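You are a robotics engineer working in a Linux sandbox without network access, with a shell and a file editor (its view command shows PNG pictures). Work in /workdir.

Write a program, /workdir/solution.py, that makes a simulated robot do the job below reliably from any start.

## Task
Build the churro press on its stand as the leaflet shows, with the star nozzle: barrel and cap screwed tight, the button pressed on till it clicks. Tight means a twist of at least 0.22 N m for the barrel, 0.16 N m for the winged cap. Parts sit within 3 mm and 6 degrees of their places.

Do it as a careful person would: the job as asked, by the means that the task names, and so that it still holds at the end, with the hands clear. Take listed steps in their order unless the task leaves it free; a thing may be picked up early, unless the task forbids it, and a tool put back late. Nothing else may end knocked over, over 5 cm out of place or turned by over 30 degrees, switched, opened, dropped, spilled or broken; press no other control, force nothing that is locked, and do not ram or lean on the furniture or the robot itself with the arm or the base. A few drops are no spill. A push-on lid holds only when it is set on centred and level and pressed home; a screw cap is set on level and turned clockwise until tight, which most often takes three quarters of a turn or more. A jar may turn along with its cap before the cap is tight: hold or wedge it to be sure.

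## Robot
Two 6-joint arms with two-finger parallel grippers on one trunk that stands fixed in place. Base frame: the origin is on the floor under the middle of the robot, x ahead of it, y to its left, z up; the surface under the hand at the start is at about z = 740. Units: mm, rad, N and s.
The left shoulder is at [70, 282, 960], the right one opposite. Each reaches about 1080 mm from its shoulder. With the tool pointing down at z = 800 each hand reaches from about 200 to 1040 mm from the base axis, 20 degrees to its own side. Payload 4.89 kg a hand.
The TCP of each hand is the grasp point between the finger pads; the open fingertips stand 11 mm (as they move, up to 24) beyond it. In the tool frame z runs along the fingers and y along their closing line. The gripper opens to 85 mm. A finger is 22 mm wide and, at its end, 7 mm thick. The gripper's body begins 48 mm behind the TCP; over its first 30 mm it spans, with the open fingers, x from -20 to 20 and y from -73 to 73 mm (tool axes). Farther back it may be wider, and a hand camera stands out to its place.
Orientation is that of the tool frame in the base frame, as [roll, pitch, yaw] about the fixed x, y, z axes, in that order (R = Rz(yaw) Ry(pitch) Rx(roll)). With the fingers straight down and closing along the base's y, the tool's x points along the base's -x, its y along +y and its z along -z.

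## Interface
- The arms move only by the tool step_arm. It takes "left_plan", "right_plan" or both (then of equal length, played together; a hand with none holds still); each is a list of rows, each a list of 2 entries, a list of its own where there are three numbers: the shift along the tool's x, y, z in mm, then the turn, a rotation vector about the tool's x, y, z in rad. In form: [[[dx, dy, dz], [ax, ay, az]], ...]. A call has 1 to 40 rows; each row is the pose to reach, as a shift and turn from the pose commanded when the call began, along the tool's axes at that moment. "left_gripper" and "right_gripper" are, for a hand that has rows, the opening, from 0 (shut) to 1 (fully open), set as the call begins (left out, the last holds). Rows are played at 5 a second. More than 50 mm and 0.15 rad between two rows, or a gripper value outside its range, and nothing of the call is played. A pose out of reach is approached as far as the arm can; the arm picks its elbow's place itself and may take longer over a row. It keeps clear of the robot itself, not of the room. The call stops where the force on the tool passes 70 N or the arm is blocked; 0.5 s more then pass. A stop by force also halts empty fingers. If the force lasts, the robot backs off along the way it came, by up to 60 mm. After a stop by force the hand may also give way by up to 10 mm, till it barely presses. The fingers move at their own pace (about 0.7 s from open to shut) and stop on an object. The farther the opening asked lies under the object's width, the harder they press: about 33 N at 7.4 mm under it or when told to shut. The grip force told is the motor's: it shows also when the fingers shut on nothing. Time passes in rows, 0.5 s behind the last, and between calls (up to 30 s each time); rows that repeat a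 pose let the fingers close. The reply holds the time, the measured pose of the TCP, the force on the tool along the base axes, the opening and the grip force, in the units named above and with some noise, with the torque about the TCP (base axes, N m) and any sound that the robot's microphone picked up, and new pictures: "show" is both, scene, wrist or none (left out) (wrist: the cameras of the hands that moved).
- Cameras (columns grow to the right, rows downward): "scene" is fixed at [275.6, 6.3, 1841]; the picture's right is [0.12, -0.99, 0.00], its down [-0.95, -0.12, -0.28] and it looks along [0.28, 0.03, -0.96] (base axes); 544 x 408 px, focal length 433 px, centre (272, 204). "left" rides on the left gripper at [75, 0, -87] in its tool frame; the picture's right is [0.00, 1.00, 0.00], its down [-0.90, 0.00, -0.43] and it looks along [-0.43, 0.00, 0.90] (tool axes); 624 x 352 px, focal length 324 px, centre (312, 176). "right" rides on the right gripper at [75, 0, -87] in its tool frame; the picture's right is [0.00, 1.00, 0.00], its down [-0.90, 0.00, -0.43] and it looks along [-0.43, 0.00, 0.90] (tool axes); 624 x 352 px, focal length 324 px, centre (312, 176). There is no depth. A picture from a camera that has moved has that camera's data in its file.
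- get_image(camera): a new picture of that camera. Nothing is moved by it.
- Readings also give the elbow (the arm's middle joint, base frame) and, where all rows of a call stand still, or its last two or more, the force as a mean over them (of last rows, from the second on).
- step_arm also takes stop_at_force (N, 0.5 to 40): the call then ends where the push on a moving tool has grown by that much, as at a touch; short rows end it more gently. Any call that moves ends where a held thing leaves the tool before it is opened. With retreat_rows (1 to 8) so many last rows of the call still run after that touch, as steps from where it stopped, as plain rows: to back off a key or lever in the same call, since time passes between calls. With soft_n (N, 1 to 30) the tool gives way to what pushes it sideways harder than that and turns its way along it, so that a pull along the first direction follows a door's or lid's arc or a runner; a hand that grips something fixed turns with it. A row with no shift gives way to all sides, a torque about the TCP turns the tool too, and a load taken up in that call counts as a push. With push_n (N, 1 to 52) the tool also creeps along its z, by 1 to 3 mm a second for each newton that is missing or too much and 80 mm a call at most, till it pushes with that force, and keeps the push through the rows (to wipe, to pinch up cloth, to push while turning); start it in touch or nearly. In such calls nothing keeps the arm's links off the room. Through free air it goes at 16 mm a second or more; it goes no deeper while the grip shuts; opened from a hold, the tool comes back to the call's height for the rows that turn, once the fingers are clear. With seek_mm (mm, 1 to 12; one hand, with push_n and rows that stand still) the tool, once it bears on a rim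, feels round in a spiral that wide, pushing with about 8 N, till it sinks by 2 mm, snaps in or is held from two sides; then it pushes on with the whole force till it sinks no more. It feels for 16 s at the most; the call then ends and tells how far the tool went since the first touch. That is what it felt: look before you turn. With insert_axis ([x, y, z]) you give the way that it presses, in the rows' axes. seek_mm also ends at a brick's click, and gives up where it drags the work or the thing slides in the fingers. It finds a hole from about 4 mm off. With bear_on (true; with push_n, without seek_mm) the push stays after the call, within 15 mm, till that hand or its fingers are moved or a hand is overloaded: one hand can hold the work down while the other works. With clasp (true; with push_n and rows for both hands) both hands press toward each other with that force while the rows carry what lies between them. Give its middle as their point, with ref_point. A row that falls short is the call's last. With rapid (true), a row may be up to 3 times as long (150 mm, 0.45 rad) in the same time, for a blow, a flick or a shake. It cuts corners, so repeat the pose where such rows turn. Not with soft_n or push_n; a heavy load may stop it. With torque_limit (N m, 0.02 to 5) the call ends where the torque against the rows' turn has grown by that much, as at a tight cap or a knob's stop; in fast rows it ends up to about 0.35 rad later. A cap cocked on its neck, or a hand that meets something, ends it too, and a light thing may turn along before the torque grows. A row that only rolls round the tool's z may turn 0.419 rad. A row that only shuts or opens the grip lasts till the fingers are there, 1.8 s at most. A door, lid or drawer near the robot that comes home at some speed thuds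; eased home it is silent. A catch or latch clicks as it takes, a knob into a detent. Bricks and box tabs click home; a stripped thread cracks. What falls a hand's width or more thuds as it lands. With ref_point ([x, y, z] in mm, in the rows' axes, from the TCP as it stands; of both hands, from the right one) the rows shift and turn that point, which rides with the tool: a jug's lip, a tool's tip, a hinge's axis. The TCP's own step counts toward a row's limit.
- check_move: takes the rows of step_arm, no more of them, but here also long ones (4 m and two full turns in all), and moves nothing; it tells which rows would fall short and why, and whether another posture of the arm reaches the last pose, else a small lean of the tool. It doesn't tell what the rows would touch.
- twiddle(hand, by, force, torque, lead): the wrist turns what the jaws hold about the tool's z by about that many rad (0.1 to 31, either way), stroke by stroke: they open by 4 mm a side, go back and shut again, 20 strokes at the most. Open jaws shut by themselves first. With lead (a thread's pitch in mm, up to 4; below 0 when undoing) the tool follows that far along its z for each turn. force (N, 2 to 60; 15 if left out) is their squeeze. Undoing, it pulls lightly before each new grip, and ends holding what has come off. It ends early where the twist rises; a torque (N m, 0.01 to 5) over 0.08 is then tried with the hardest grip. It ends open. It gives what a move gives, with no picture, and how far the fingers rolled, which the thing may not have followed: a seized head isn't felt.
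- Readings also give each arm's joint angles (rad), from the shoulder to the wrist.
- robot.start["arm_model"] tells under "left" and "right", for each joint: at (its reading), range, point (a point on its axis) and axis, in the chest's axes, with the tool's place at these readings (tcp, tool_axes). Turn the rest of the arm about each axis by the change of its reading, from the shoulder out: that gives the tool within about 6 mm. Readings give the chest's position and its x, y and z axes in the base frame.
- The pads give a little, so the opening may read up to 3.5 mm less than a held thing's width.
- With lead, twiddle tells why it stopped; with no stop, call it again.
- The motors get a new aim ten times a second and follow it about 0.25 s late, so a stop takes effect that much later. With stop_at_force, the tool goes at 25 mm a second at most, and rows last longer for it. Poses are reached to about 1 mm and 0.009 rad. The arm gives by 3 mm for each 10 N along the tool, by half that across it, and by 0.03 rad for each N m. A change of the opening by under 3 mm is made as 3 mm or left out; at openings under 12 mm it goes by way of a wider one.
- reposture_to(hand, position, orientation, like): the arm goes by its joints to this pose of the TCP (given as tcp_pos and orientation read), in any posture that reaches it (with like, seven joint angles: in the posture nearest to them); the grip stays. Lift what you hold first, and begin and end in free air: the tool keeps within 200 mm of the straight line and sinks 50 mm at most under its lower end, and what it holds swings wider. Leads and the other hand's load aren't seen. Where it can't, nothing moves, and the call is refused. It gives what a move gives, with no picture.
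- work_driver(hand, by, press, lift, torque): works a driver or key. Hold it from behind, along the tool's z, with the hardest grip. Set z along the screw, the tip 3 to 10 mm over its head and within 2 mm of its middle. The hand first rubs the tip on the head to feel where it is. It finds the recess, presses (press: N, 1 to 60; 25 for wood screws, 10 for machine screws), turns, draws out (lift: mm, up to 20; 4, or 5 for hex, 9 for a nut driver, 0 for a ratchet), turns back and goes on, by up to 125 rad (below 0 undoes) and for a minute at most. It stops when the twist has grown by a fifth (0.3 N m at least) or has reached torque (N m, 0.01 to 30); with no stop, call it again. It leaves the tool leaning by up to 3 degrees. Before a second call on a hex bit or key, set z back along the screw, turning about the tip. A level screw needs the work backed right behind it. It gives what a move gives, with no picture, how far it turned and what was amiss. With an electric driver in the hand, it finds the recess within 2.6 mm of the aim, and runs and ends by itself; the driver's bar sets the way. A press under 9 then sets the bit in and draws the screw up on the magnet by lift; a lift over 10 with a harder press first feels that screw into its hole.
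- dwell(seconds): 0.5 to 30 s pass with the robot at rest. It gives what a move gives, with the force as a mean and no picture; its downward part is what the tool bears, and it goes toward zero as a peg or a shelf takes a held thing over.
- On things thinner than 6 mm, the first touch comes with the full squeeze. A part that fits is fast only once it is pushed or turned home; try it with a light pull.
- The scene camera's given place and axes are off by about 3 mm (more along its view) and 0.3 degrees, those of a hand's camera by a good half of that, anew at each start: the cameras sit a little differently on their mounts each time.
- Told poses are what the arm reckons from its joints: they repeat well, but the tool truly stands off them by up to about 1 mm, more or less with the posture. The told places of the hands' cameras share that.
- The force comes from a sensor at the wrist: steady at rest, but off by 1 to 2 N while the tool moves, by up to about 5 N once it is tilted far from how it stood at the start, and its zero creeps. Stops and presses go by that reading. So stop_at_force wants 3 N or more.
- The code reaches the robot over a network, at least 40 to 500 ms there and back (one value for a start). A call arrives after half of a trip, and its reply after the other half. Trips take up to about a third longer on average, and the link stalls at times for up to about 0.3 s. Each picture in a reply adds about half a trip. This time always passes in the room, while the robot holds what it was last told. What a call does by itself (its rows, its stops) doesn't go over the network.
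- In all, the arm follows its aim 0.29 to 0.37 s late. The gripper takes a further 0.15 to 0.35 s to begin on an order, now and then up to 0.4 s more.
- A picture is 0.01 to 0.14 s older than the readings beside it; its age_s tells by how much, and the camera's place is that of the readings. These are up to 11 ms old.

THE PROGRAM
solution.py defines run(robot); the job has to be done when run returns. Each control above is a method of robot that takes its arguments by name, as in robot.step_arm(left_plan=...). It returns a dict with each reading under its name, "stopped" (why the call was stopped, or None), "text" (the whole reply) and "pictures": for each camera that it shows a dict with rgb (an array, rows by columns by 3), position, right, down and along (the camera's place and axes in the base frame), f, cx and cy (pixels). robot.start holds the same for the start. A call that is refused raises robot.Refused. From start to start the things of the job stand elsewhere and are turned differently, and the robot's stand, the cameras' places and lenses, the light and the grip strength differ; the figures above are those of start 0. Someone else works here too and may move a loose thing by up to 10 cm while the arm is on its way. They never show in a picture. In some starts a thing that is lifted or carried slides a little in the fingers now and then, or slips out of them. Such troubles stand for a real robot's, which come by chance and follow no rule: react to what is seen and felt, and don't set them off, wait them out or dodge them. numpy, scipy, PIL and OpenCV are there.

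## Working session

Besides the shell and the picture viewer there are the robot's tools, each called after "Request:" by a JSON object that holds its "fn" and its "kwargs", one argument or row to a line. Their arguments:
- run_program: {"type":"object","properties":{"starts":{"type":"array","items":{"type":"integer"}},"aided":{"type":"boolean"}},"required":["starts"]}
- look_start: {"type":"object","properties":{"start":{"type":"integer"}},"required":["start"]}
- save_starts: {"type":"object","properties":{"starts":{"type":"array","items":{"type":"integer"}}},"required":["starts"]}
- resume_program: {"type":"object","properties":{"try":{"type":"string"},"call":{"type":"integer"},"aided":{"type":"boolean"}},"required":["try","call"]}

Start 0 reads:
t: 0.0
left_tcp_pos: [526.3, 318.6, 991.0]
left_orientation: [-3.14, 0.003, -3.141]
left_wrist_force: [0.0, 0.0, 0.0]
left_wrist_torque: [0.0, 0.0, 0.0]
left_finger_gap: 85.1
left_grasp_force: 0.0
left_joint angles: [-0.072, -0.009, 0.0, 1.979, 1.972, 1.569, -0.07]
left_elbow: [57.0, 412.8, 1385.0]
right_tcp_pos: [612.9, -190.2, 1013.0]
right_orientation: [3.14, 0.0, 3.142]
right_wrist_force: [0.0, 0.0, 0.0]
right_wrist_torque: [0.0, 0.0, 0.0]
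right_finger_gap: 85.1
right_grasp_force: 0.0
right_joint angles: [0.168, 0.258, 0.0, 1.611, 1.871, 1.569, 0.168]
right_elbow: [166.0, -395.1, 1370.9]
chest position: [-0.0, -0.1, 960.0]
chest axes: [[1.0, 0.0, 0.0], [0.0, 1.0, 0.0], [0.0, 0.0, 1.0]]
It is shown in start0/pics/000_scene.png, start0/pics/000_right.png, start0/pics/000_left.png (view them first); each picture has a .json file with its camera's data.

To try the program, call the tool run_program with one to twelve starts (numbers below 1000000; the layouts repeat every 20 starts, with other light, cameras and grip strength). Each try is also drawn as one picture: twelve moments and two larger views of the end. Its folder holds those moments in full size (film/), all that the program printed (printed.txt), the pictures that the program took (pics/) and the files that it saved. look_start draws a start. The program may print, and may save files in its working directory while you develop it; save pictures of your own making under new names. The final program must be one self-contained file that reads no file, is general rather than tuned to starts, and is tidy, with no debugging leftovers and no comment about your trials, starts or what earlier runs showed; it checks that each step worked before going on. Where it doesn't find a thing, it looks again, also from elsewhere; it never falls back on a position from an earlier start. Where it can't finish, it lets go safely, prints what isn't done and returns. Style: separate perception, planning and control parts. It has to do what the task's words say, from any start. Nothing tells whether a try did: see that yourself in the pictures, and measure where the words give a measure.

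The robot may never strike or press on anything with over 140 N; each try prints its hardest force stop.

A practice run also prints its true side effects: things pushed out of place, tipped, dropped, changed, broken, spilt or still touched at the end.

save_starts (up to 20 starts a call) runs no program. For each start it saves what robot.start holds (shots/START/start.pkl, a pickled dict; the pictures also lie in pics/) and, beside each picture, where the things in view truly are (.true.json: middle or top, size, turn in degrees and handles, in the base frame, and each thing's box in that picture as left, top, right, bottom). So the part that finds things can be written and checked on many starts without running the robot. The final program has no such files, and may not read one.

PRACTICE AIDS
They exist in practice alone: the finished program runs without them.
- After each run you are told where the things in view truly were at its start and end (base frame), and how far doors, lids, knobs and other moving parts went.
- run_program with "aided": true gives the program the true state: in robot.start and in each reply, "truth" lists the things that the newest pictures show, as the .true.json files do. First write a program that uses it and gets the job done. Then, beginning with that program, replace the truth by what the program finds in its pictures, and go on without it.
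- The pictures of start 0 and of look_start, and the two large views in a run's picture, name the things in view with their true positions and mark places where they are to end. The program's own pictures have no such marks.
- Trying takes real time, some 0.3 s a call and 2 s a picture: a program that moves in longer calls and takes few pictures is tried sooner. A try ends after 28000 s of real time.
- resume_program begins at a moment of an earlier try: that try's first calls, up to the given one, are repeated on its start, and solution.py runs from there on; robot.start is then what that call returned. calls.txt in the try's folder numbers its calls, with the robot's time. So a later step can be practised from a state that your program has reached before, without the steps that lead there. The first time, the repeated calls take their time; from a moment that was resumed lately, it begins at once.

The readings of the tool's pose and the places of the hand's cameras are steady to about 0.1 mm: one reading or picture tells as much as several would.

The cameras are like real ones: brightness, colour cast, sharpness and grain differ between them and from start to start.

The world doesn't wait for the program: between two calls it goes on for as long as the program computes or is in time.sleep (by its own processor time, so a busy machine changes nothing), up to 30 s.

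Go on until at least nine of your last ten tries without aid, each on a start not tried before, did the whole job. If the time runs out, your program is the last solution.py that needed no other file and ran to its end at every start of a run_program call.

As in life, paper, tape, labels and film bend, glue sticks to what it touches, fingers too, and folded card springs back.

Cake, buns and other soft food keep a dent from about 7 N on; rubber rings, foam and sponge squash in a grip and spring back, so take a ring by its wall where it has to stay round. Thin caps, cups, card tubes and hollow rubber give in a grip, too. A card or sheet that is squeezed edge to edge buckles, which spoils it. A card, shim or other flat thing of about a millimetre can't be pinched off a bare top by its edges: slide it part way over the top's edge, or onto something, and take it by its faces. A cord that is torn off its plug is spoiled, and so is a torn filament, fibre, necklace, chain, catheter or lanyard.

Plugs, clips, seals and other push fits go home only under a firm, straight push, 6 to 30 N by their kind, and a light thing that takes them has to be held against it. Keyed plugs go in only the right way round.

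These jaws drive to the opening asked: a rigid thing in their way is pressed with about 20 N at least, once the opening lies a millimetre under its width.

```bash
cd /workdir; ls -laR . | head -50; cat start0/pics/*.json
```

```text
.:
total 16
drwxr-xr-x  4 agent agent 4096 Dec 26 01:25 .
drwxr-xr-x 22 root  root  4096 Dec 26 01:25 ..
drwxr-xr-x  2 agent agent 4096 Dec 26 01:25 pics
drwxr-xr-x  3 agent agent 4096 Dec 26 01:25 start0

./pics:
total 8
drwxr-xr-x 2 agent agent 4096 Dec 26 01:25 .
drwxr-xr-x 4 agent agent 4096 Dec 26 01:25 ..

./start0:
total 12
drwxr-xr-x 3 agent agent 4096 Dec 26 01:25 .
drwxr-xr-x 4 agent agent 4096 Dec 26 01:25 ..
drwxr-xr-x 2 agent agent 4096 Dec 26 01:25 pics

./start0/pics:
total 892
drwxr-xr-x 2 agent agent   4096 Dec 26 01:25 .
drwxr-xr-x 3 agent agent   4096 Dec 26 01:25 ..
-rw-r--r-- 1 agent agent    194 Jan  1  1970 000_left.json
-rw-r--r-- 1 agent agent 308064 Jan  1  1970 000_left.png
-rw-r--r-- 1 agent agent    191 Jan  1  1970 000_right.json
-rw-r--r-- 1 agent agent 258242 Jan  1  1970 000_right.png
-rw-r--r-- 1 agent agent    194 Jan  1  1970 000_scene.json
-rw-r--r-- 1 agent agent 318661 Jan  1  1970 000_scene.png
{"position": [452.5, 319.4, 1077.7], "right": [0.0007, 1.0, -0.0007], "down": [0.9017, -0.0004, 0.4324], "along": [0.4324, -0.001, -0.9017], "f": 323.6, "cx": 312.0, "cy": 176.0, "age_s": 0.098}{"position": [538.4, -191.2, 1099.5], "right": [0.0013, 1.0, 0.002], "down": [0.903, -0.0021, 0.4295], "along": [0.4295, 0.0013, -0.903], "f": 323.6, "cx": 312.0, "cy": 176.0, "age_s": 0.088}{"position": [275.6, 6.3, 1841.0], "right": [0.1199, -0.9928, 0.0], "down": [-0.9527, -0.1151, -0.2814], "along": [0.2793, 0.0337, -0.9596], "f": 433.0, "cx": 272.0, "cy": 204.0, "age_s": 0.099}
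```

View /workdir/start0/pics/000_scene.png

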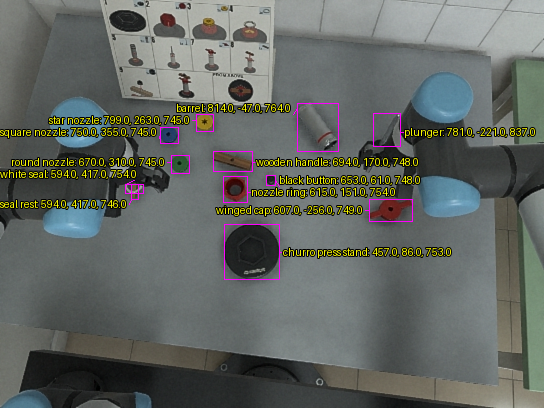

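View /workdir/start0/pics/000_right.png

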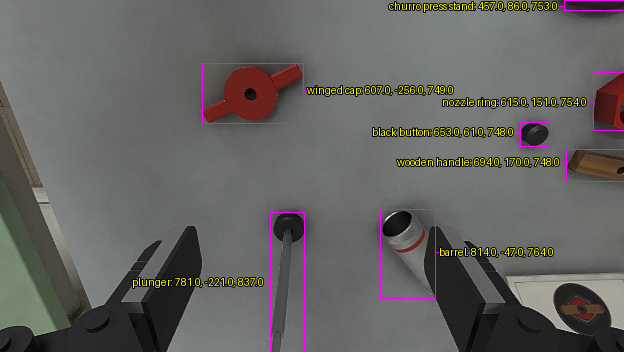

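View /workdir/start0/pics/000_left.png

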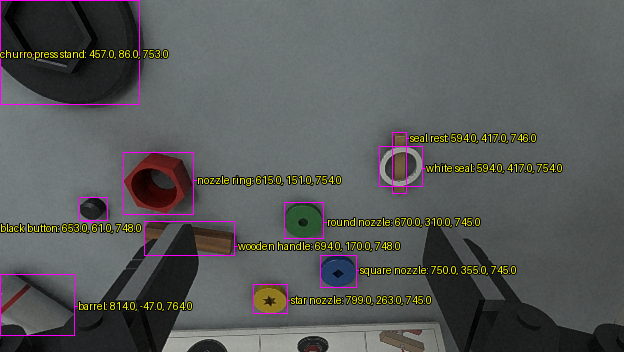

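Request:
{"fn": "save_starts", "kwargs": {
  "starts": [0,1,2,3,4,5,6,7,8,9,10,11,12,13,14,15,16,17,18,19]
}}

```text
shots/0: start.pkl, pics/000_scene.true.json, pics/000_right.true.json, pics/000_left.true.json
shots/1: start.pkl, pics/000_scene.true.json, pics/000_right.true.json, pics/000_left.true.json
shots/2: start.pkl, pics/000_scene.true.json, pics/000_right.true.json, pics/000_left.true.json
shots/3: start.pkl, pics/000_scene.true.json, pics/000_right.true.json, pics/000_left.true.json
shots/4: start.pkl, pics/000_scene.true.json, pics/000_right.true.json, pics/000_left.true.json
shots/5: start.pkl, pics/000_scene.true.json, pics/000_right.true.json, pics/000_left.true.json
shots/6: start.pkl, pics/000_scene.true.json, pics/000_right.true.json, pics/000_left.true.json
shots/7: start.pkl, pics/000_scene.true.json, pics/000_right.true.json, pics/000_left.true.json
shots/8: start.pkl, pics/000_scene.true.json, pics/000_right.true.json, pics/000_left.true.json
shots/9: start.pkl, pics/000_scene.true.json, pics/000_right.true.json, pics/000_left.true.json
shots/10: start.pkl, pics/000_scene.true.json, pics/000_right.true.json, pics/000_left.true.json
shots/11: start.pkl, pics/000_scene.true.json, pics/000_right.true.json, pics/000_left.true.json
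shots/12: start.pkl, pics/000_scene.true.json, pics/000_right.true.json, pics/000_left.true.json
shots/13: start.pkl, pics/000_scene.true.json, pics/000_right.true.json, pics/000_left.true.json
shots/14: start.pkl, pics/000_scene.true.json, pics/000_right.true.json, pics/000_left.true.json
shots/15: start.pkl, pics/000_scene.true.json, pics/000_right.true.json, pics/000_left.true.json
shots/16: start.pkl, pics/000_scene.true.json, pics/000_right.true.json, pics/000_left.true.json
shots/17: start.pkl, pics/000_scene.true.json, pics/000_right.true.json, pics/000_left.true.json
shots/18: start.pkl, pics/000_scene.true.json, pics/000_right.true.json, pics/000_left.true.json
shots/19: start.pkl, pics/000_scene.true.json, pics/000_right.true.json, pics/000_left.true.json
```

```bash
cd /workdir; nproc; free -g; python3 -c "import numpy, scipy, cv2, PIL; print(numpy.__version__, scipy.__version__, cv2.__version__, PIL.__version__)"; python3 --version; pip list 2>/dev/null
```

```text
2
               total        used        free      shared  buff/cache   available
Mem:               3           0           3           0           0           3
Swap:              0           0           0
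2.3.5 1.16.1 4.12.0 12.3.0
Python 3.13.15
```

```bash
cd /workdir; ls -R shots/0; cat shots/0/pics/000_scene.true.json; echo; python3 -c "
import pickle
s=pickle.load(open('shots/0/start.pkl','rb'))
for k,v in s.items():
    if k=='pictures':
        for c,p in v.items(): print(c,{kk:(vv if kk!='rgb' else vv.shape) for kk,vv in p.items()})
    else: print(k,':',v)
"
```

```text
shots/0:
pics
start.pkl

shots/0/pics:
000_left.json
000_left.png
000_left.true.json
000_right.json
000_right.png
000_right.true.json
000_scene.json
000_scene.png
000_scene.true.json
{"time_s": 0.0, "things": [{"name": "churro press stand", "centre": [457.0, 86.0, 753.0], "size": [140.0, 140.0, 26.0], "yaw": -74.0, "tilt": 0, "foot_top_z": [740.0, 766.0], "box": [224, 224, 279, 279]}, {"name": "nozzle ring", "centre": [615.0, 151.0, 754.0], "size": [56.0, 65.0, 28.0], "yaw": 43.0, "tilt": 0, "foot_top_z": [740.0, 768.0], "box": [223, 176, 247, 202]}, {"name": "star nozzle", "centre": [799.0, 263.0, 745.0], "size": [46.0, 46.0, 10.0], "yaw": -174.0, "tilt": 0, "foot_top_z": [740.0, 750.0], "box": [196, 114, 213, 131]}, {"name": "white seal", "centre": [594.0, 417.0, 754.0], "size": [46.0, 46.0, 5.0], "yaw": -84.0, "tilt": 0, "foot_top_z": [752.0, 757.0], "box": [125, 184, 143, 193]}, {"name": "plunger", "centre": [781.0, -221.0, 837.0], "size": [40.0, 40.0, 194.0], "yaw": -64.0, "tilt": 0, "foot_top_z": [740.0, 934.0], "box": [373, 113, 400, 146]}, {"name": "wooden handle", "centre": [694.0, 170.0, 748.0], "size": [104.0, 24.0, 16.0], "yaw": 80.0, "tilt": 0, "foot_top_z": [740.0, 756.0], "box": [213, 151, 252, 171]}, {"name": "barrel", "centre": [814.0, -47.0, 764.0], "size": [47.0, 47.0, 130.0], "yaw": -142.0, "tilt": 90, "foot_top_z": [740.0, 787.0], "box": [297, 103, 338, 151]}, {"name": "winged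 cap", "centre": [607.0, -256.0, 749.0], "size": [116.0, 55.0, 18.0], "yaw": -64.0, "tilt": 0, "foot_top_z": [740.0, 758.0], "box": [369, 199, 412, 221]}, {"name": "black button", "centre": [653.0, 61.0, 748.0], "size": [24.0, 24.0, 16.0], "yaw": 1.0, "tilt": 0, "foot_top_z": [740.0, 756.0], "box": [266, 175, 275, 185]}, {"name": "seal rest", "centre": [594.0, 417.0, 746.0], "size": [12.0, 68.0, 12.0], "yaw": -84.0, "tilt": 0, "foot_top_z": [740.0, 752.0], "box": [131, 184, 138, 199]}, {"name": "round nozzle", "centre": [670.0, 310.0, 745.0], "size": [46.0, 46.0, 10.0], "yaw": -90.0, "tilt": 0, "foot_top_z": [740.0, 750.0], "box": [171, 155, 189, 173]}, {"name": "square nozzle", "centre": [750.0, 355.0, 745.0], "size": [46.0, 46.0, 10.0], "yaw": -90.0, "tilt": 0, "foot_top_z": [740.0, 750.0], "box": [160, 127, 178, 143]}]}
stopped : None
text : t: 0.0
left_tcp_pos: [526.3, 318.6, 991.0]
left_orientation: [-3.14, 0.003, -3.141]
left_wrist_force: [0.0, 0.0, 0.0]
left_wrist_torque: [0.0, 0.0, 0.0]
left_finger_gap: 85.1
left_grasp_force: 0.0
left_joint angles: [-0.072, -0.009, 0.0, 1.979, 1.972, 1.569, -0.07]
left_elbow: [57.0, 412.8, 1385.0]
right_tcp_pos: [612.9, -190.2, 1013.0]
right_orientation: [3.14, 0.0, 3.142]
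right_wrist_force: [0.0, 0.0, 0.0]
right_wrist_torque: [0.0, 0.0, 0.0]
right_finger_gap: 85.1
right_grasp_force: 0.0
right_joint angles: [0.168, 0.258, 0.0, 1.611, 1.871, 1.569, 0.168]
right_elbow: [166.0, -395.1, 1370.9]
chest position: [-0.0, -0.1, 960.0]
chest axes: [[1.0, 0.0, 0.0], [0.0, 1.0, 0.0], [0.0, 0.0, 1.0]]
t : 0.0
left_tcp_pos : [526.3, 318.6, 991.0]
left_orientation : [-3.14, 0.003, -3.141]
left_wrist_force : [0.0, 0.0, 0.0]
left_wrist_torque : [0.0, 0.0, 0.0]
left_finger_gap : 85.1
left_grasp_force : 0.0
left_joint angles : [-0.072, -0.009, 0.0, 1.979, 1.972, 1.569, -0.07]
left_elbow : [57.0, 412.8, 1385.0]
right_tcp_pos : [612.9, -190.2, 1013.0]
right_orientation : [3.14, 0.0, 3.142]
right_wrist_force : [0.0, 0.0, 0.0]
right_wrist_torque : [0.0, 0.0, 0.0]
right_finger_gap : 85.1
right_grasp_force : 0.0
right_joint angles : [0.168, 0.258, 0.0, 1.611, 1.871, 1.569, 0.168]
right_elbow : [166.0, -395.1, 1370.9]
chest position : [-0.0, -0.1, 960.0]
chest axes : [[1.0, 0.0, 0.0], [0.0, 1.0, 0.0], [0.0, 0.0, 1.0]]
scene {'position': array([ 275.6,    6.3, 1841. ]), 'right': array([ 0.1199, -0.9928,  0.    ]), 'down': array([-0.9527, -0.1151, -0.2814]), 'along': array([ 0.2793,  0.0337, -0.9596]), 'f': 433.0, 'cx': 272.0, 'cy': 204.0, 'age_s': 0.099, 'rgb': (408, 544, 3)}
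right {'position': array([ 538.4, -191.2, 1099.5]), 'right': array([0.0013, 1.    , 0.002 ]), 'down': array([ 0.903 , -0.0021,  0.4295]), 'along': array([ 0.4295,  0.0013, -0.903 ]), 'f': 323.6, 'cx': 312.0, 'cy': 176.0, 'age_s': 0.088, 'rgb': (352, 624, 3)}
left {'position': array([ 452.5,  319.4, 1077.7]), 'right': array([ 7.e-04,  1.e+00, -7.e-04]), 'down': array([ 9.017e-01, -4.000e-04,  4.324e-01]), 'along': array([ 0.4324, -0.001 , -0.9017]), 'f': 323.6, 'cx': 312.0, 'cy': 176.0, 'age_s': 0.098, 'rgb': (352, 624, 3)}
arm_model : {'left': {'at': [-0.07086, -0.00925, 0.0, 1.9792, 1.97292, 1.56923, -0.07051], 'range': [[-2.96706, 2.96706], [-1.65806, 1.95477], [0.0, 0.0], [0.03491, 2.86234], [-1.15192, 4.76475], [-2.96706, 2.96706], [-3.05433, 3.05433]], 'point': [[60.0, 420.0, 0.0], [69.8, 282.3, 0.0], [69.8, 282.3, 0.0], [56.6, 412.7, 425.0], [416.9, 438.3, 272.6], [425.9, 311.6, 272.6], [525.9, 318.6, 172.9]], 'axis': [[0.0, 0.0, -1.0], [-0.0708, 0.9975, 0.0], [0.0, 0.0, 0.0], [-0.0708, 0.9975, 0.0], [0.0708, -0.9975, 0.0], [0.9975, 0.0708, 0.0029], [-0.003, 0.0013, 1.0]], 'slides': [False, False, False, False, False, False, False], 'tcp': [526.3, 318.4, 30.9], 'tool_axes': [[-1.0, -0.0003, -0.003], [-0.0003, 1.0, -0.0013], [0.003, -0.0013, -1.0]]}, 'right': {'at': [0.16738, 0.25901, 0.0, 1.61164, 1.87064, 1.5694, 0.1679], 'range': [[-2.96706, 2.96706], [-1.65806, 1.95477], [0.0, 0.0], [0.03491, 2.86234], [-1.15192, 4.76475], [-2.96706, 2.96706], [-3.05433, 3.05433]], 'point': [[60.0, -420.0, 0.0], [37.0, -283.9, 0.0], [37.0, -283.9, 0.0], [166.1, -395.0, 410.8], [535.4, -332.6, 295.1], [514.3, -207.3, 295.1], [612.9, -190.5, 195.1]], 'axis': [[0.0, 0.0, 1.0], [-0.1666, 0.986, 0.0], [0.0, 0.0, 0.0], [-0.1666, 0.986, 0.0], [0.1666, -0.986, 0.0], [-0.986, -0.1666, -0.0002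], [-0.0001, 0.0014, -1.0]], 'slides': [False, False, False, False, False, False, False], 'tcp': [612.9, -190.3, 53.1], 'tool_axes': [[-1.0, 0.0004, 0.0001], [0.0004, 1.0, 0.0014], [-0.0001, 0.0014, -1.0]]}}
```

```bash
cd /workdir; mkdir -p tmp; cat > tmp/montage.py <<'E'
import pickle, numpy as np, cv2, json
for g in range(0,20,4):
    ims=[]
    for i in range(g,g+4):
        s=pickle.load(open(f'shots/{i}/start.pkl','rb'))
        P=s.get('pictures',s)
        im=P['scene']['rgb'][:,:,::-1].copy()
        im=cv2.resize(im,None,fx=1.6,fy=1.6,interpolation=cv2.INTER_CUBIC)
        cv2.putText(im,str(i),(10,30),0,1,(0,255,255),2)
        ims.append(im)
    cv2.imwrite(f'tmp/m{g}.png',np.vstack([np.hstack(ims[:2]),np.hstack(ims[2:])]))
for i in range(20):
    s=pickle.load(open(f'shots/{i}/start.pkl','rb'))
    print('==',i, s['left_tcp_pos'],s['right_tcp_pos'],s['chest position'],s['scene']['position'],s['scene']['f'],s['left']['f'],s['right']['f'])
    T={}
    for c in ['scene','left','right']:
        for t in json.load(open(f'shots/{i}/pics/000_{c}.true.json'))['things']: T[t['name']]=t
    for n,t in T.items(): print('  ',n,t['centre'],t['size'],t['yaw'],t['tilt'],t['foot_top_z'])
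E
python3 tmp/montage.py
```

```text
Traceback (most recent call last):
  File "/workdir/tmp/montage.py", line 14, in <module>
    print('==',i, s['left_tcp_pos'],s['right_tcp_pos'],s['chest position'],s['scene']['position'],s['scene']['f'],s['left']['f'],s['right']['f'])
                                                                           ~^^^^^^^^^
KeyError: 'scene'
```

```bash
cd /workdir; sed -i "s/s\['scene'\]/s['pictures']['scene']/g; s/s\['left'\]/s['pictures']['left']/g; s/s\['right'\]/s['pictures']['right']/g" tmp/montage.py; python3 tmp/montage.py | cut -c1-170 | head -130
```

```text
== 0 [526.3, 318.6, 991.0] [612.9, -190.2, 1013.0] [-0.0, -0.1, 960.0] [ 275.6    6.3 1841. ] 433.0 323.6 323.6
   churro press stand [457.0, 86.0, 753.0] [140.0, 140.0, 26.0] -74.0 0 [740.0, 766.0]
   nozzle ring [615.0, 151.0, 754.0] [56.0, 65.0, 28.0] 43.0 0 [740.0, 768.0]
   star nozzle [799.0, 263.0, 745.0] [46.0, 46.0, 10.0] -174.0 0 [740.0, 750.0]
   white seal [594.0, 417.0, 754.0] [46.0, 46.0, 5.0] -84.0 0 [752.0, 757.0]
   plunger [781.0, -221.0, 837.0] [40.0, 40.0, 194.0] -64.0 0 [740.0, 934.0]
   wooden handle [694.0, 170.0, 748.0] [104.0, 24.0, 16.0] 80.0 0 [740.0, 756.0]
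   barrel [814.0, -47.0, 764.0] [47.0, 47.0, 130.0] -142.0 90 [740.0, 787.0]
   winged cap [607.0, -256.0, 749.0] [116.0, 55.0, 18.0] -64.0 0 [740.0, 758.0]
   black button [653.0, 61.0, 748.0] [24.0, 24.0, 16.0] 1.0 0 [740.0, 756.0]
   seal rest [594.0, 417.0, 746.0] [12.0, 68.0, 12.0] -84.0 0 [740.0, 752.0]
   round nozzle [670.0, 310.0, 745.0] [46.0, 46.0, 10.0] -90.0 0 [740.0, 750.0]
   square nozzle [750.0, 355.0, 745.0] [46.0, 46.0, 10.0] -90.0 0 [740.0, 750.0]
== 1 [629.8, 233.2, 1052.9] [525.6, -194.4, 991.8] [-0.1, -0.1, 960.0] [ 382.6  223.8 1890.3] 409.5 323.6 323.6
   churro press stand [507.0, 128.0, 753.0] [140.0, 140.0, 26.0] 154.0 0 [740.0, 766.0]
   nozzle ring [693.0, -64.0, 754.0] [56.0, 65.0, 28.0] 78.0 0 [740.0, 768.0]
   star nozzle [669.0, 109.0, 745.0] [46.0, 46.0, 10.0] -66.0 0 [740.0, 750.0]
   white seal [602.0, 294.0, 754.0] [46.0, 46.0, 5.0] -55.0 0 [752.0, 757.0]
   plunger [463.0, -238.0, 837.0] [40.0, 40.0, 194.0] 65.0 0 [740.0, 934.0]
   wooden handle [533.0, -401.0, 748.0] [104.0, 24.0, 16.0] -175.0 0 [740.0, 756.0]
   barrel [585.0, -213.0, 764.0] [47.0, 47.0, 130.0] -64.0 90 [740.0, 787.0]
   winged cap [446.0, -43.0, 749.0] [116.0, 55.0, 18.0] 101.0 0 [740.0, 758.0]
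   black button [607.0, -7.0, 748.0] [24.0, 24.0, 16.0] -83.0 0 [740.0, 756.0]
   round nozzle [670.0, 210.0, 745.0] [46.0, 46.0, 10.0] -90.0 0 [740.0, 750.0]
   seal rest [602.0, 294.0, 746.0] [12.0, 68.0, 12.0] -55.0 0 [740.0, 752.0]
   square nozzle [750.0, 255.0, 745.0] [46.0, 46.0, 10.0] -90.0 0 [740.0, 750.0]
   leaflet [947.0, 365.0, 873.0] [420.0, 193.0, 265.0] -79.0 0 [740.0, 1005.0]
== 2 [585.2, 328.2, 1047.9] [617.7, -262.9, 1070.1] [0.0, 0.1, 959.9] [ 293.8   77.7 1850.7] 437.4 323.6 323.6
   churro press stand [491.0, 169.0, 753.0] [140.0, 140.0, 26.0] -101.0 0 [740.0, 766.0]
   nozzle ring [727.0, 77.0, 754.0] [56.0, 65.0, 28.0] 65.0 0 [740.0, 768.0]
   star nozzle [662.0, 215.0, 745.0] [46.0, 46.0, 10.0] -18.0 0 [740.0, 750.0]
   white seal [588.0, 453.0, 754.0] [46.0, 46.0, 5.0] -119.0 0 [752.0, 757.0]
   plunger [752.0, -66.0, 837.0] [40.0, 40.0, 194.0] 3.0 0 [740.0, 934.0]
   wooden handle [584.0, -237.0, 748.0] [104.0, 24.0, 16.0] -32.0 0 [740.0, 756.0]
   barrel [450.0, -74.0, 764.0] [47.0, 47.0, 130.0] 121.0 90 [740.0, 787.0]
   winged cap [647.0, -50.0, 749.0] [116.0, 55.0, 18.0] -49.0 0 [740.0, 758.0]
   black button [475.0, -222.0, 748.0] [24.0, 24.0, 16.0] 176.0 0 [740.0, 756.0]
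   round nozzle [670.0, 310.0, 745.0] [46.0, 46.0, 10.0] -90.0 0 [740.0, 750.0]
   seal rest [588.0, 453.0, 746.0] [12.0, 68.0, 12.0] -119.0 0 [740.0, 752.0]
   square nozzle [750.0, 355.0, 745.0] [46.0, 46.0, 10.0] -90.0 0 [740.0, 750.0]
   leaflet [950.0, 331.0, 873.0] [420.0, 193.0, 265.0] -88.0 0 [740.0, 1005.0]
== 3 [543.9, 135.2, 1045.2] [621.9, -356.2, 1014.8] [0.0, -0.0, 960.0] [ 317.1  105.1 1929.7] 489.6 323.6 323.6
   churro press stand [700.0, 70.0, 753.0] [140.0, 140.0, 26.0] -90.0 0 [740.0, 766.0]
   nozzle ring [804.0, 205.0, 754.0] [56.0, 65.0, 28.0] -152.0 0 [740.0, 768.0]
   star nozzle [506.0, 114.0, 745.0] [46.0, 46.0, 10.0] -64.0 0 [740.0, 750.0]
   white seal [518.0, 349.0, 754.0] [46.0, 46.0, 5.0] -130.0 0 [752.0, 757.0]
   plunger [637.0, -199.0, 837.0] [40.0, 40.0, 194.0] 65.0 0 [740.0, 934.0]
   wooden handle [854.0, -16.0, 748.0] [104.0, 24.0, 16.0] 86.0 0 [740.0, 756.0]
   barrel [556.0, -45.0, 764.0] [47.0, 47.0, 130.0] 67.0 90 [740.0, 787.0]
   winged cap [674.0, -91.0, 749.0] [116.0, 55.0, 18.0] 87.0 0 [740.0, 758.0]
   black button [592.0, -340.0, 748.0] [24.0, 24.0, 16.0] 134.0 0 [740.0, 756.0]
   seal rest [518.0, 349.0, 746.0] [12.0, 68.0, 12.0] -130.0 0 [740.0, 752.0]
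   round nozzle [720.0, 260.0, 745.0] [46.0, 46.0, 10.0] -90.0 0 [740.0, 750.0]
   square nozzle [800.0, 305.0, 745.0] [46.0, 46.0, 10.0] -90.0 0 [740.0, 750.0]
== 4 [567.4, 308.8, 1041.7] [537.9, -157.0, 1066.0] [0.1, 0.0, 959.8] [ 388.2   26.5 1820.1] 440.8 323.6 323.6
   churro press stand [834.0, 42.0, 753.0] [140.0, 140.0, 26.0] -22.0 0 [740.0, 766.0]
   nozzle ring [543.0, 258.0, 754.0] [56.0, 65.0, 28.0] -80.0 0 [740.0, 768.0]
   star nozzle [650.0, 232.0, 745.0] [46.0, 46.0, 10.0] -80.0 0 [740.0, 750.0]
   white seal [680.0, 423.0, 754.0] [46.0, 46.0, 5.0] -122.0 0 [752.0, 757.0]
   plunger [648.0, 129.0, 837.0] [40.0, 40.0, 194.0] -106.0 0 [740.0, 934.0]
   wooden handle [726.0, -193.0, 748.0] [104.0, 24.0, 16.0] -103.0 0 [740.0, 756.0]
   barrel [569.0, -195.0, 764.0] [47.0, 47.0, 130.0] 105.0 90 [740.0, 787.0]
   winged cap [547.0, 25.0, 749.0] [116.0, 55.0, 18.0] -21.0 0 [740.0, 758.0]
   black button [490.0, 164.0, 748.0] [24.0, 24.0, 16.0] 112.0 0 [740.0, 756.0]
   round nozzle [670.0, 310.0, 745.0] [46.0, 46.0, 10.0] -90.0 0 [740.0, 750.0]
   seal rest [680.0, 423.0, 746.0] [12.0, 68.0, 12.0] -122.0 0 [740.0, 752.0]
   square nozzle [750.0, 355.0, 745.0] [46.0, 46.0, 10.0] -90.0 0 [740.0, 750.0]
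   leaflet [930.0, 418.0, 873.0] [420.0, 193.0, 265.0] -82.0 0 [740.0, 1005.0]
== 5 [646.4, 148.4, 1054.0] [615.1, -377.1, 1065.8] [0.0, 0.1, 960.0] [ 125.8 -257.9 2190.8] 560.5 323.6 323.6
   churro press stand [650.0, 19.0, 753.0] [140.0, 140.0, 26.0] -89.0 0 [740.0, 766.0]
   nozzle ring [581.0, 162.0, 754.0] [56.0, 65.0, 28.0] 77.0 0 [740.0, 768.0]
   star nozzle [416.0, 122.0, 745.0] [46.0, 46.0, 10.0] 123.0 0 [740.0, 750.0]
   white seal [617.0, 265.0, 754.0] [46.0, 46.0, 5.0] -76.0 0 [752.0, 757.0]
   plunger [601.0, -144.0, 837.0] [40.0, 40.0, 194.0] 142.0 0 [740.0, 934.0]
   wooden handle [436.0, -187.0, 748.0] [104.0, 24.0, 16.0] -7.0 0 [740.0, 756.0]
   barrel [497.0, -79.0, 764.0] [47.0, 47.0, 130.0] 124.0 90 [740.0, 787.0]
   winged cap [807.0, -73.0, 749.0] [116.0, 55.0, 18.0] 47.0 0 [740.0, 758.0]
   black button [544.0, -250.0, 748.0] [24.0, 24.0, 16.0] 47.0 0 [740.0, 756.0]
   round nozzle [720.0, 210.0, 745.0] [46.0, 46.0, 10.0] -90.0 0 [740.0, 750.0]
   seal rest [617.0, 265.0, 746.0] [12.0, 68.0, 12.0] -76.0 0 [740.0, 752.0]
   square nozzle [800.0, 255.0, 745.0] [46.0, 46.0, 10.0] -90.0 0 [740.0, 750.0]
   leaflet [1010.0, 257.0, 873.0] [420.0, 193.0, 265.0] -93.0 0 [740.0, 1005.0]
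== 6 [675.6, 419.1, 1067.5] [622.8, -204.3, 1085.5] [0.1, -0.0, 959.9] [ 426.4  290.9 1886. ] 355.3 323.6 323.6
   churro press stand [725.0, 102.0, 753.0] [140.0, 140.0, 26.0] -99.0 0 [740.0, 766.0]
   nozzle ring [590.0, 258.0, 754.0] [56.0, 65.0, 28.0] -143.0 0 [740.0, 768.0]
   star nozzle [523.0, 379.0, 745.0] [46.0, 46.0, 10.0] -95.0 0 [740.0, 750.0]
   white seal [627.0, 392.0, 754.0] [46.0, 46.0, 5.0] -122.0 0 [752.0, 757.0]
   plunger [641.0, -25.0, 837.0] [40.0, 40.0, 194.0] 132.0 0 [740.0, 934.0]
   wooden handle [878.0, -70.0, 748.0] [104.0, 24.0, 16.0] 2.0 0 [740.0, 756.0]
   barrel [758.0, -267.0, 764.0] [47.0, 47.0, 130.0] -22.0 90 [740.0, 787.0]
   winged cap [897.0, 48.0, 749.0] [116.0, 55.0, 18.0] 9.0 0 [740.0, 758.0]
   black button [577.0, -6.0, 748.0] [24.0, 24.0, 16.0] 115.0 0 [740.0, 756.0]
   seal rest [627.0, 392.0, 746.0] [12.0, 68.0, 12.0] -122.0 0 [740.0, 752.0]
   round nozzle [720.0, 310.0, 745.0] [46.0, 46.0, 10.0] -90.0 0 [740.0, 750.0]
   square nozzle [800.0, 355.0, 745.0] [46.0, 46.0, 10.0] -90.0 0 [740.0, 750.0]
   leaflet [989.0, 431.0, 873.0] [420.0, 193.0, 265.0] -92.0 0 [740.0, 1005.0]
== 7 [523.7, 307.3, 1009.4] [580.1, -212.1, 1051.3] [0.1, -0.0, 959.9] [ 285.9   -7.7 1851.9] 374.1 323.6 323.6
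   churro press stand [698.0, 120.0, 753.0] [140.0, 140.0, 26.0] 176.0 0 [740.0, 766.0]
   nozzle ring [368.0, 263.0, 754.0] [56.0, 65.0, 28.0] 96.0 0 [740.0, 768.0]
   star nozzle [575.0, 238.0, 745.0] [46.0, 46.0, 10.0] -73.0 0 [740.0, 750.0]
   white seal [546.0, 368.0, 754.0] [46.0, 46.0, 5.0] -121.0 0 [752.0, 757.0]
   plunger [567.0, -26.0, 837.0] [40.0, 40.0, 194.0] 73.0 0 [740.0, 934.0]
   wooden handle [516.0, 84.0, 748.0] [104.0, 24.0, 16.0] -49.0 0 [740.0, 756.0]
   barrel [416.0, -242.0, 764.0] [47.0, 47.0, 130.0] -153.0 90 [740.0, 787.0]
   winged cap [736.0, -99.0, 749.0] [116.0, 55.0, 18.0] 139.0 0 [740.0, 758.0]
   black button [484.0, -71.0, 748.0] [24.0, 24.0, 16.0] 101.0 0 [740.0, 756.0]
   seal rest [546.0, 368.0, 746.0] [12.0, 68.0, 12.0] -121.0 0 [740.0, 752.0]
   round nozzle [670.0, 310.0, 745.0] [46.0, 46.0, 10.0] -90.0 0 [740.0, 750.0]
   square nozzle [750.0, 355.0, 745.0] [46.0, 46.0, 10.0] -90.0 0 [740.0, 750.0]
== 8 [553.5, 86.9, 1009.0] [598.2, -434.0, 1071.1] [0.1, 0.2, 960.0] [ 217.4  -76.1 1820.4] 446.2 323.6 323.6
   churro press stand [613.0, 5.0, 753.0] [140.0, 140.0, 26.0] 149.0 0 [740.0, 766.0]
   nozzle ring [790.0, 38.0, 754.0] [56.0, 65.0, 28.0] 170.0 0 [740.0, 768.0]
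   star nozzle [610.0, 161.0, 745.0] [46.0, 46.0, 10.0] -142.0 0 [740.0, 750.0]
   white seal [697.0, 320.0, 754.0] [46.0, 46.0, 5.0] -112.0 0 [752.0, 757.0]
   plunger [777.0, -346.0, 837.0] [40.0, 40.0, 194.0] -132.0 0 [740.0, 934.0]
   wooden handle [423.0, -90.0, 748.0] [104.0, 24.0, 16.0] -43.0 0 [740.0, 756.0]
   barrel [532.0, -342.0, 764.0] [47.0, 47.0, 130.0] 179.0 90 [740.0, 787.0]
   winged cap [746.0, -230.0, 749.0] [116.0, 55.0, 18.0] 65.0 0 [740.0, 758.0]
   black button [660.0, -361.0, 748.0] [24.0, 24.0, 16.0] 179.0 0 [740.0, 756.0]
   round nozzle [720.0, 160.0, 745.0] [46.0, 46.0, 10.0] -90.0 0 [740.0, 750.0]
   square nozzle [800.0, 205.0, 745.0] [46.0, 46.0, 10.0] -90.0 0 [740.0, 750.0]
   seal rest [697.0, 320.0, 746.0] [12.0, 68.0, 12.0] -112.0 0 [740.0, 752.0]
== 9 [583.8, 275.8, 1071.6] [588.9, -225.0, 998.7] [0.2, -0.0, 960.0] [ 318.    55.4 1917.3] 516.3 323.6 323.6
   churro press stand [849.0, -36.0, 753.0] [140.0, 140.0, 26.0] -106.0 0 [740.0, 766.0]
   nozzle ring [570.0, 215.0, 754.0] [56.0, 65.0, 28.0] -7.0 0 [740.0, 768.0]
   star nozzle [528.0, 409.0, 745.0] [46.0, 46.0, 10.0] 84.0 0 [740.0, 750.0]
   white seal [625.0, 358.0, 754.0] [46.0, 46.0, 5.0] -60.0 0 [752.0, 757.0]
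   plunger [732.0, -251.0, 837.0] [40.0, 40.0, 194.0] 50.0 0 [740.0, 934.0]
   wooden handle [442.0, -70.0, 748.0] [104.0, 24.0, 16.0] 38.0 0 [740.0, 756.0]
   barrel [759.0, 118.0, 764.0] [47.0, 47.0, 130.0] -155.0 90 [740.0, 787.0]
```

View /workdir/tmp/m0.png

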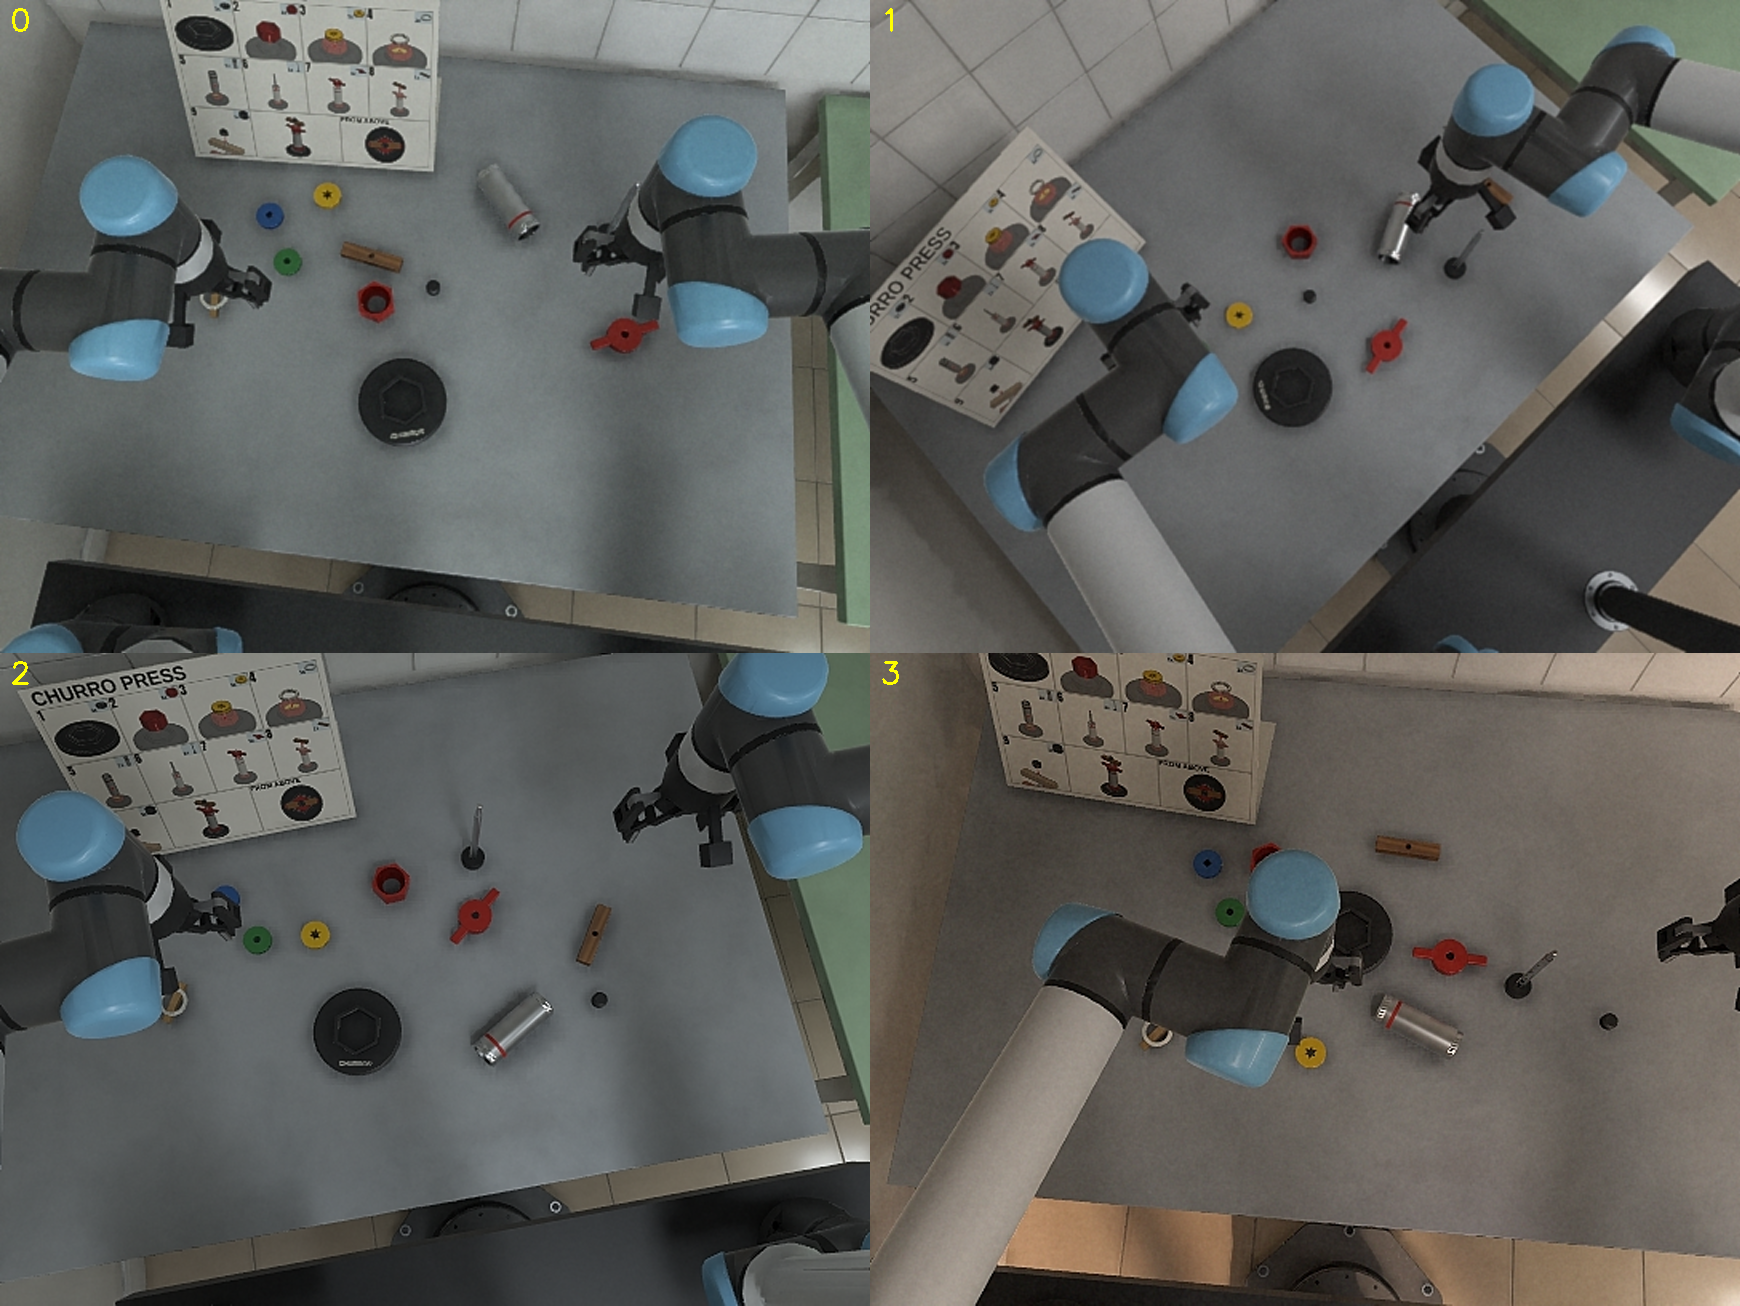

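```bash
cd /workdir; cat > tmp/stats.py <<'E'
import pickle, numpy as np, cv2, json
A={}
for i in range(20):
    T={}
    for c in ['scene','left','right']:
        for t in json.load(open(f'shots/{i}/pics/000_{c}.true.json'))['things']: T[t['name']]=t
    print(i,' '.join(f"{n.split()[-1][:4] if 'nozzle' not in n else n[:4]}({t['centre'][0]:.0f},{t['centre'][1]:.0f},{t['yaw']:.0f})" for n,t in sorted(T.items())))
    for n,t in T.items(): A.setdefault(n,[]).append(t['centre']+t['size']+[t['tilt']])
for n,a in A.items():
    a=np.array(a); print(n,len(a),a.min(0),a.max(0))
ims=[]
for i in range(4,20):
    s=pickle.load(open(f'shots/{i}/start.pkl','rb'))
    im=s['pictures']['scene']['rgb'][:,:,::-1].copy()
    cv2.putText(im,str(i),(10,30),0,1,(0,255,255),2)
    ims.append(im)
cv2.imwrite('tmp/all.png',np.vstack([np.hstack(ims[k:k+4]) for k in range(0,16,4)]))
E
python3 tmp/stats.py
```

```text
0 barr(814,-47,-142) butt(653,61,1) stan(457,86,-74) nozz(615,151,43) plun(781,-221,-64) roun(670,310,-90) rest(594,417,-84) squa(750,355,-90) star(799,263,-174) seal(594,417,-84) cap(607,-256,-64) hand(694,170,80)
1 barr(585,-213,-64) butt(607,-7,-83) stan(507,128,154) leaf(947,365,-79) nozz(693,-64,78) plun(463,-238,65) roun(670,210,-90) rest(602,294,-55) squa(750,255,-90) star(669,109,-66) seal(602,294,-55) cap(446,-43,101) hand(533,-401,-175)
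2 barr(450,-74,121) butt(475,-222,176) stan(491,169,-101) leaf(950,331,-88) nozz(727,77,65) plun(752,-66,3) roun(670,310,-90) rest(588,453,-119) squa(750,355,-90) star(662,215,-18) seal(588,453,-119) cap(647,-50,-49) hand(584,-237,-32)
3 barr(556,-45,67) butt(592,-340,134) stan(700,70,-90) nozz(804,205,-152) plun(637,-199,65) roun(720,260,-90) rest(518,349,-130) squa(800,305,-90) star(506,114,-64) seal(518,349,-130) cap(674,-91,87) hand(854,-16,86)
4 barr(569,-195,105) butt(490,164,112) stan(834,42,-22) leaf(930,418,-82) nozz(543,258,-80) plun(648,129,-106) roun(670,310,-90) rest(680,423,-122) squa(750,355,-90) star(650,232,-80) seal(680,423,-122) cap(547,25,-21) hand(726,-193,-103)
5 barr(497,-79,124) butt(544,-250,47) stan(650,19,-89) leaf(1010,257,-93) nozz(581,162,77) plun(601,-144,142) roun(720,210,-90) rest(617,265,-76) squa(800,255,-90) star(416,122,123) seal(617,265,-76) cap(807,-73,47) hand(436,-187,-7)
6 barr(758,-267,-22) butt(577,-6,115) stan(725,102,-99) leaf(989,431,-92) nozz(590,258,-143) plun(641,-25,132) roun(720,310,-90) rest(627,392,-122) squa(800,355,-90) star(523,379,-95) seal(627,392,-122) cap(897,48,9) hand(878,-70,2)
7 barr(416,-242,-153) butt(484,-71,101) stan(698,120,176) nozz(368,263,96) plun(567,-26,73) roun(670,310,-90) rest(546,368,-121) squa(750,355,-90) star(575,238,-73) seal(546,368,-121) cap(736,-99,139) hand(516,84,-49)
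8 barr(532,-342,179) butt(660,-361,179) stan(613,5,149) nozz(790,38,170) plun(777,-346,-132) roun(720,160,-90) rest(697,320,-112) squa(800,205,-90) star(610,161,-142) seal(697,320,-112) cap(746,-230,65) hand(423,-90,-43)
9 barr(759,118,-155) butt(690,-53,99) stan(849,-36,-106) nozz(570,215,-7) plun(732,-251,50) roun(720,210,-90) rest(625,358,-60) squa(800,255,-90) star(528,409,84) seal(625,358,-60) cap(576,-380,71) hand(442,-70,38)
10 barr(671,-333,-126) butt(504,-292,-57) stan(563,27,-19) nozz(709,118,28) plun(843,-201,-28) roun(670,210,-90) rest(542,189,-58) squa(750,255,-90) star(762,-17,140) seal(542,189,-58) cap(673,-142,100) hand(468,-125,-31)
11 barr(561,58,98) butt(835,-166,7) stan(897,11,4) leaf(955,365,-95) nozz(776,462,-134) plun(756,110,-101) roun(720,260,-90) rest(600,300,-116) squa(800,305,-90) star(664,126,-119) seal(600,300,-116) cap(696,-115,19) hand(569,-283,-90)
12 barr(895,5,-89) butt(534,-226,-85) stan(691,11,-90) nozz(540,174,-83) plun(704,-167,171) roun(670,210,-90) rest(629,316,-62) squa(750,255,-90) star(463,259,58) seal(629,316,-62) cap(926,-167,-82) hand(571,-114,-73)
13 barr(956,28,178) butt(909,-150,-94) stan(789,124,7) nozz(778,420,-147) plun(583,-73,143) roun(770,260,-90) rest(574,294,-75) squa(850,305,-90) star(513,193,130) seal(574,294,-75) cap(773,-57,159) hand(814,-315,142)
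14 barr(673,-367,-116) butt(620,-221,133) stan(841,41,-99) leaf(1073,235,-85) nozz(638,-86,-104) plun(943,-92,-80) roun(770,160,-90) rest(633,220,-59) squa(850,205,-90) star(500,143,-14) seal(633,220,-59) cap(806,-170,-22) hand(613,122,-59)
15 barr(458,-170,88) butt(377,-196,67) stan(555,68,17) nozz(475,233,94) plun(802,-122,108) roun(670,210,-90) rest(535,317,-125) squa(750,255,-90) star(794,158,-24) seal(535,317,-125) cap(691,96,93) hand(780,-269,-66)
16 barr(682,-288,53) butt(869,-313,131) stan(638,78,-9) nozz(658,229,140) plun(859,12,-115) roun(770,210,-90) rest(721,366,-121) squa(850,255,-90) star(818,111,-148) seal(721,366,-121) cap(953,-174,68) hand(574,-128,-72)
17 barr(654,-277,-125) butt(840,-219,-109) stan(669,-57,-16) leaf(912,322,-85) nozz(427,135,49) plun(371,-207,-144) roun(670,210,-90) rest(588,218,-120) squa(750,255,-90) star(578,141,102) seal(588,218,-120) cap(513,-143,-119) hand(629,-408,-169)
18 barr(654,-343,-25) butt(649,-154,97) stan(598,-16,-65) nozz(647,184,-17) plun(568,-203,-55) roun(720,210,-90) rest(645,293,-98) squa(800,255,-90) star(764,332,75) seal(645,293,-98) cap(797,59,44) hand(883,-71,148)
19 barr(695,-73,-55) butt(758,-243,46) stan(673,108,75) nozz(609,272,-121) plun(911,48,-117) roun(720,260,-90) rest(608,364,-115) squa(800,305,-90) star(790,402,-84) seal(608,364,-115) cap(462,8,54) hand(897,-208,109)
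churro press stand 20 [457. -57. 753. 140. 140.  26.   0.] [897. 169. 753. 140. 140.  26.   0.]
nozzle ring 20 [368. -86. 754.  56.  65.  28.   0.] [804. 462. 754.  56.  65.  28.   0.]
star nozzle 20 [416. -17. 745.  46.  46.  10.   0.] [818. 409. 745.  46.  46.  10.   0.]
white seal 20 [518. 189. 754.  46.  46.   5.   0.] [721. 453. 754.  46.  46.   5.   0.]
plunger 20 [ 371. -346.  837.   40.   40.  194.    0.] [943. 129. 837.  40.  40. 194.   0.]
wooden handle 20 [ 423. -408.  748.  104.   24.   16.    0.] [897. 170. 748. 104.  24.  16.   0.]
barrel 20 [ 416. -367.  764.   47.   47.  130.   90.] [956. 118. 764.  47.  47. 130.  90.]
winged cap 20 [ 446. -380.  749.  116.   55.   18.    0.] [953.  96. 749. 116.  55.  18.   0.]
black button 20 [ 377. -361.  748.   24.   24.   16.    0.] [909. 164. 748.  24.  24.  16.   0.]
seal rest 20 [518. 189. 746.  12.  68.  12.   0.] [721. 453. 746.  12.  68.  12.   0.]
round nozzle 20 [670. 160. 745.  46.  46.  10.   0.] [770. 310. 745.  46.  46.  10.   0.]
square nozzle 20 [750. 205. 745.  46.  46.  10.   0.] [850. 355. 745.  46.  46.  10.   0.]
leaflet 8 [912. 235. 873. 420. 193. 265.   0.] [1073.  431.  873.  420.  193.  265.    0.]
```

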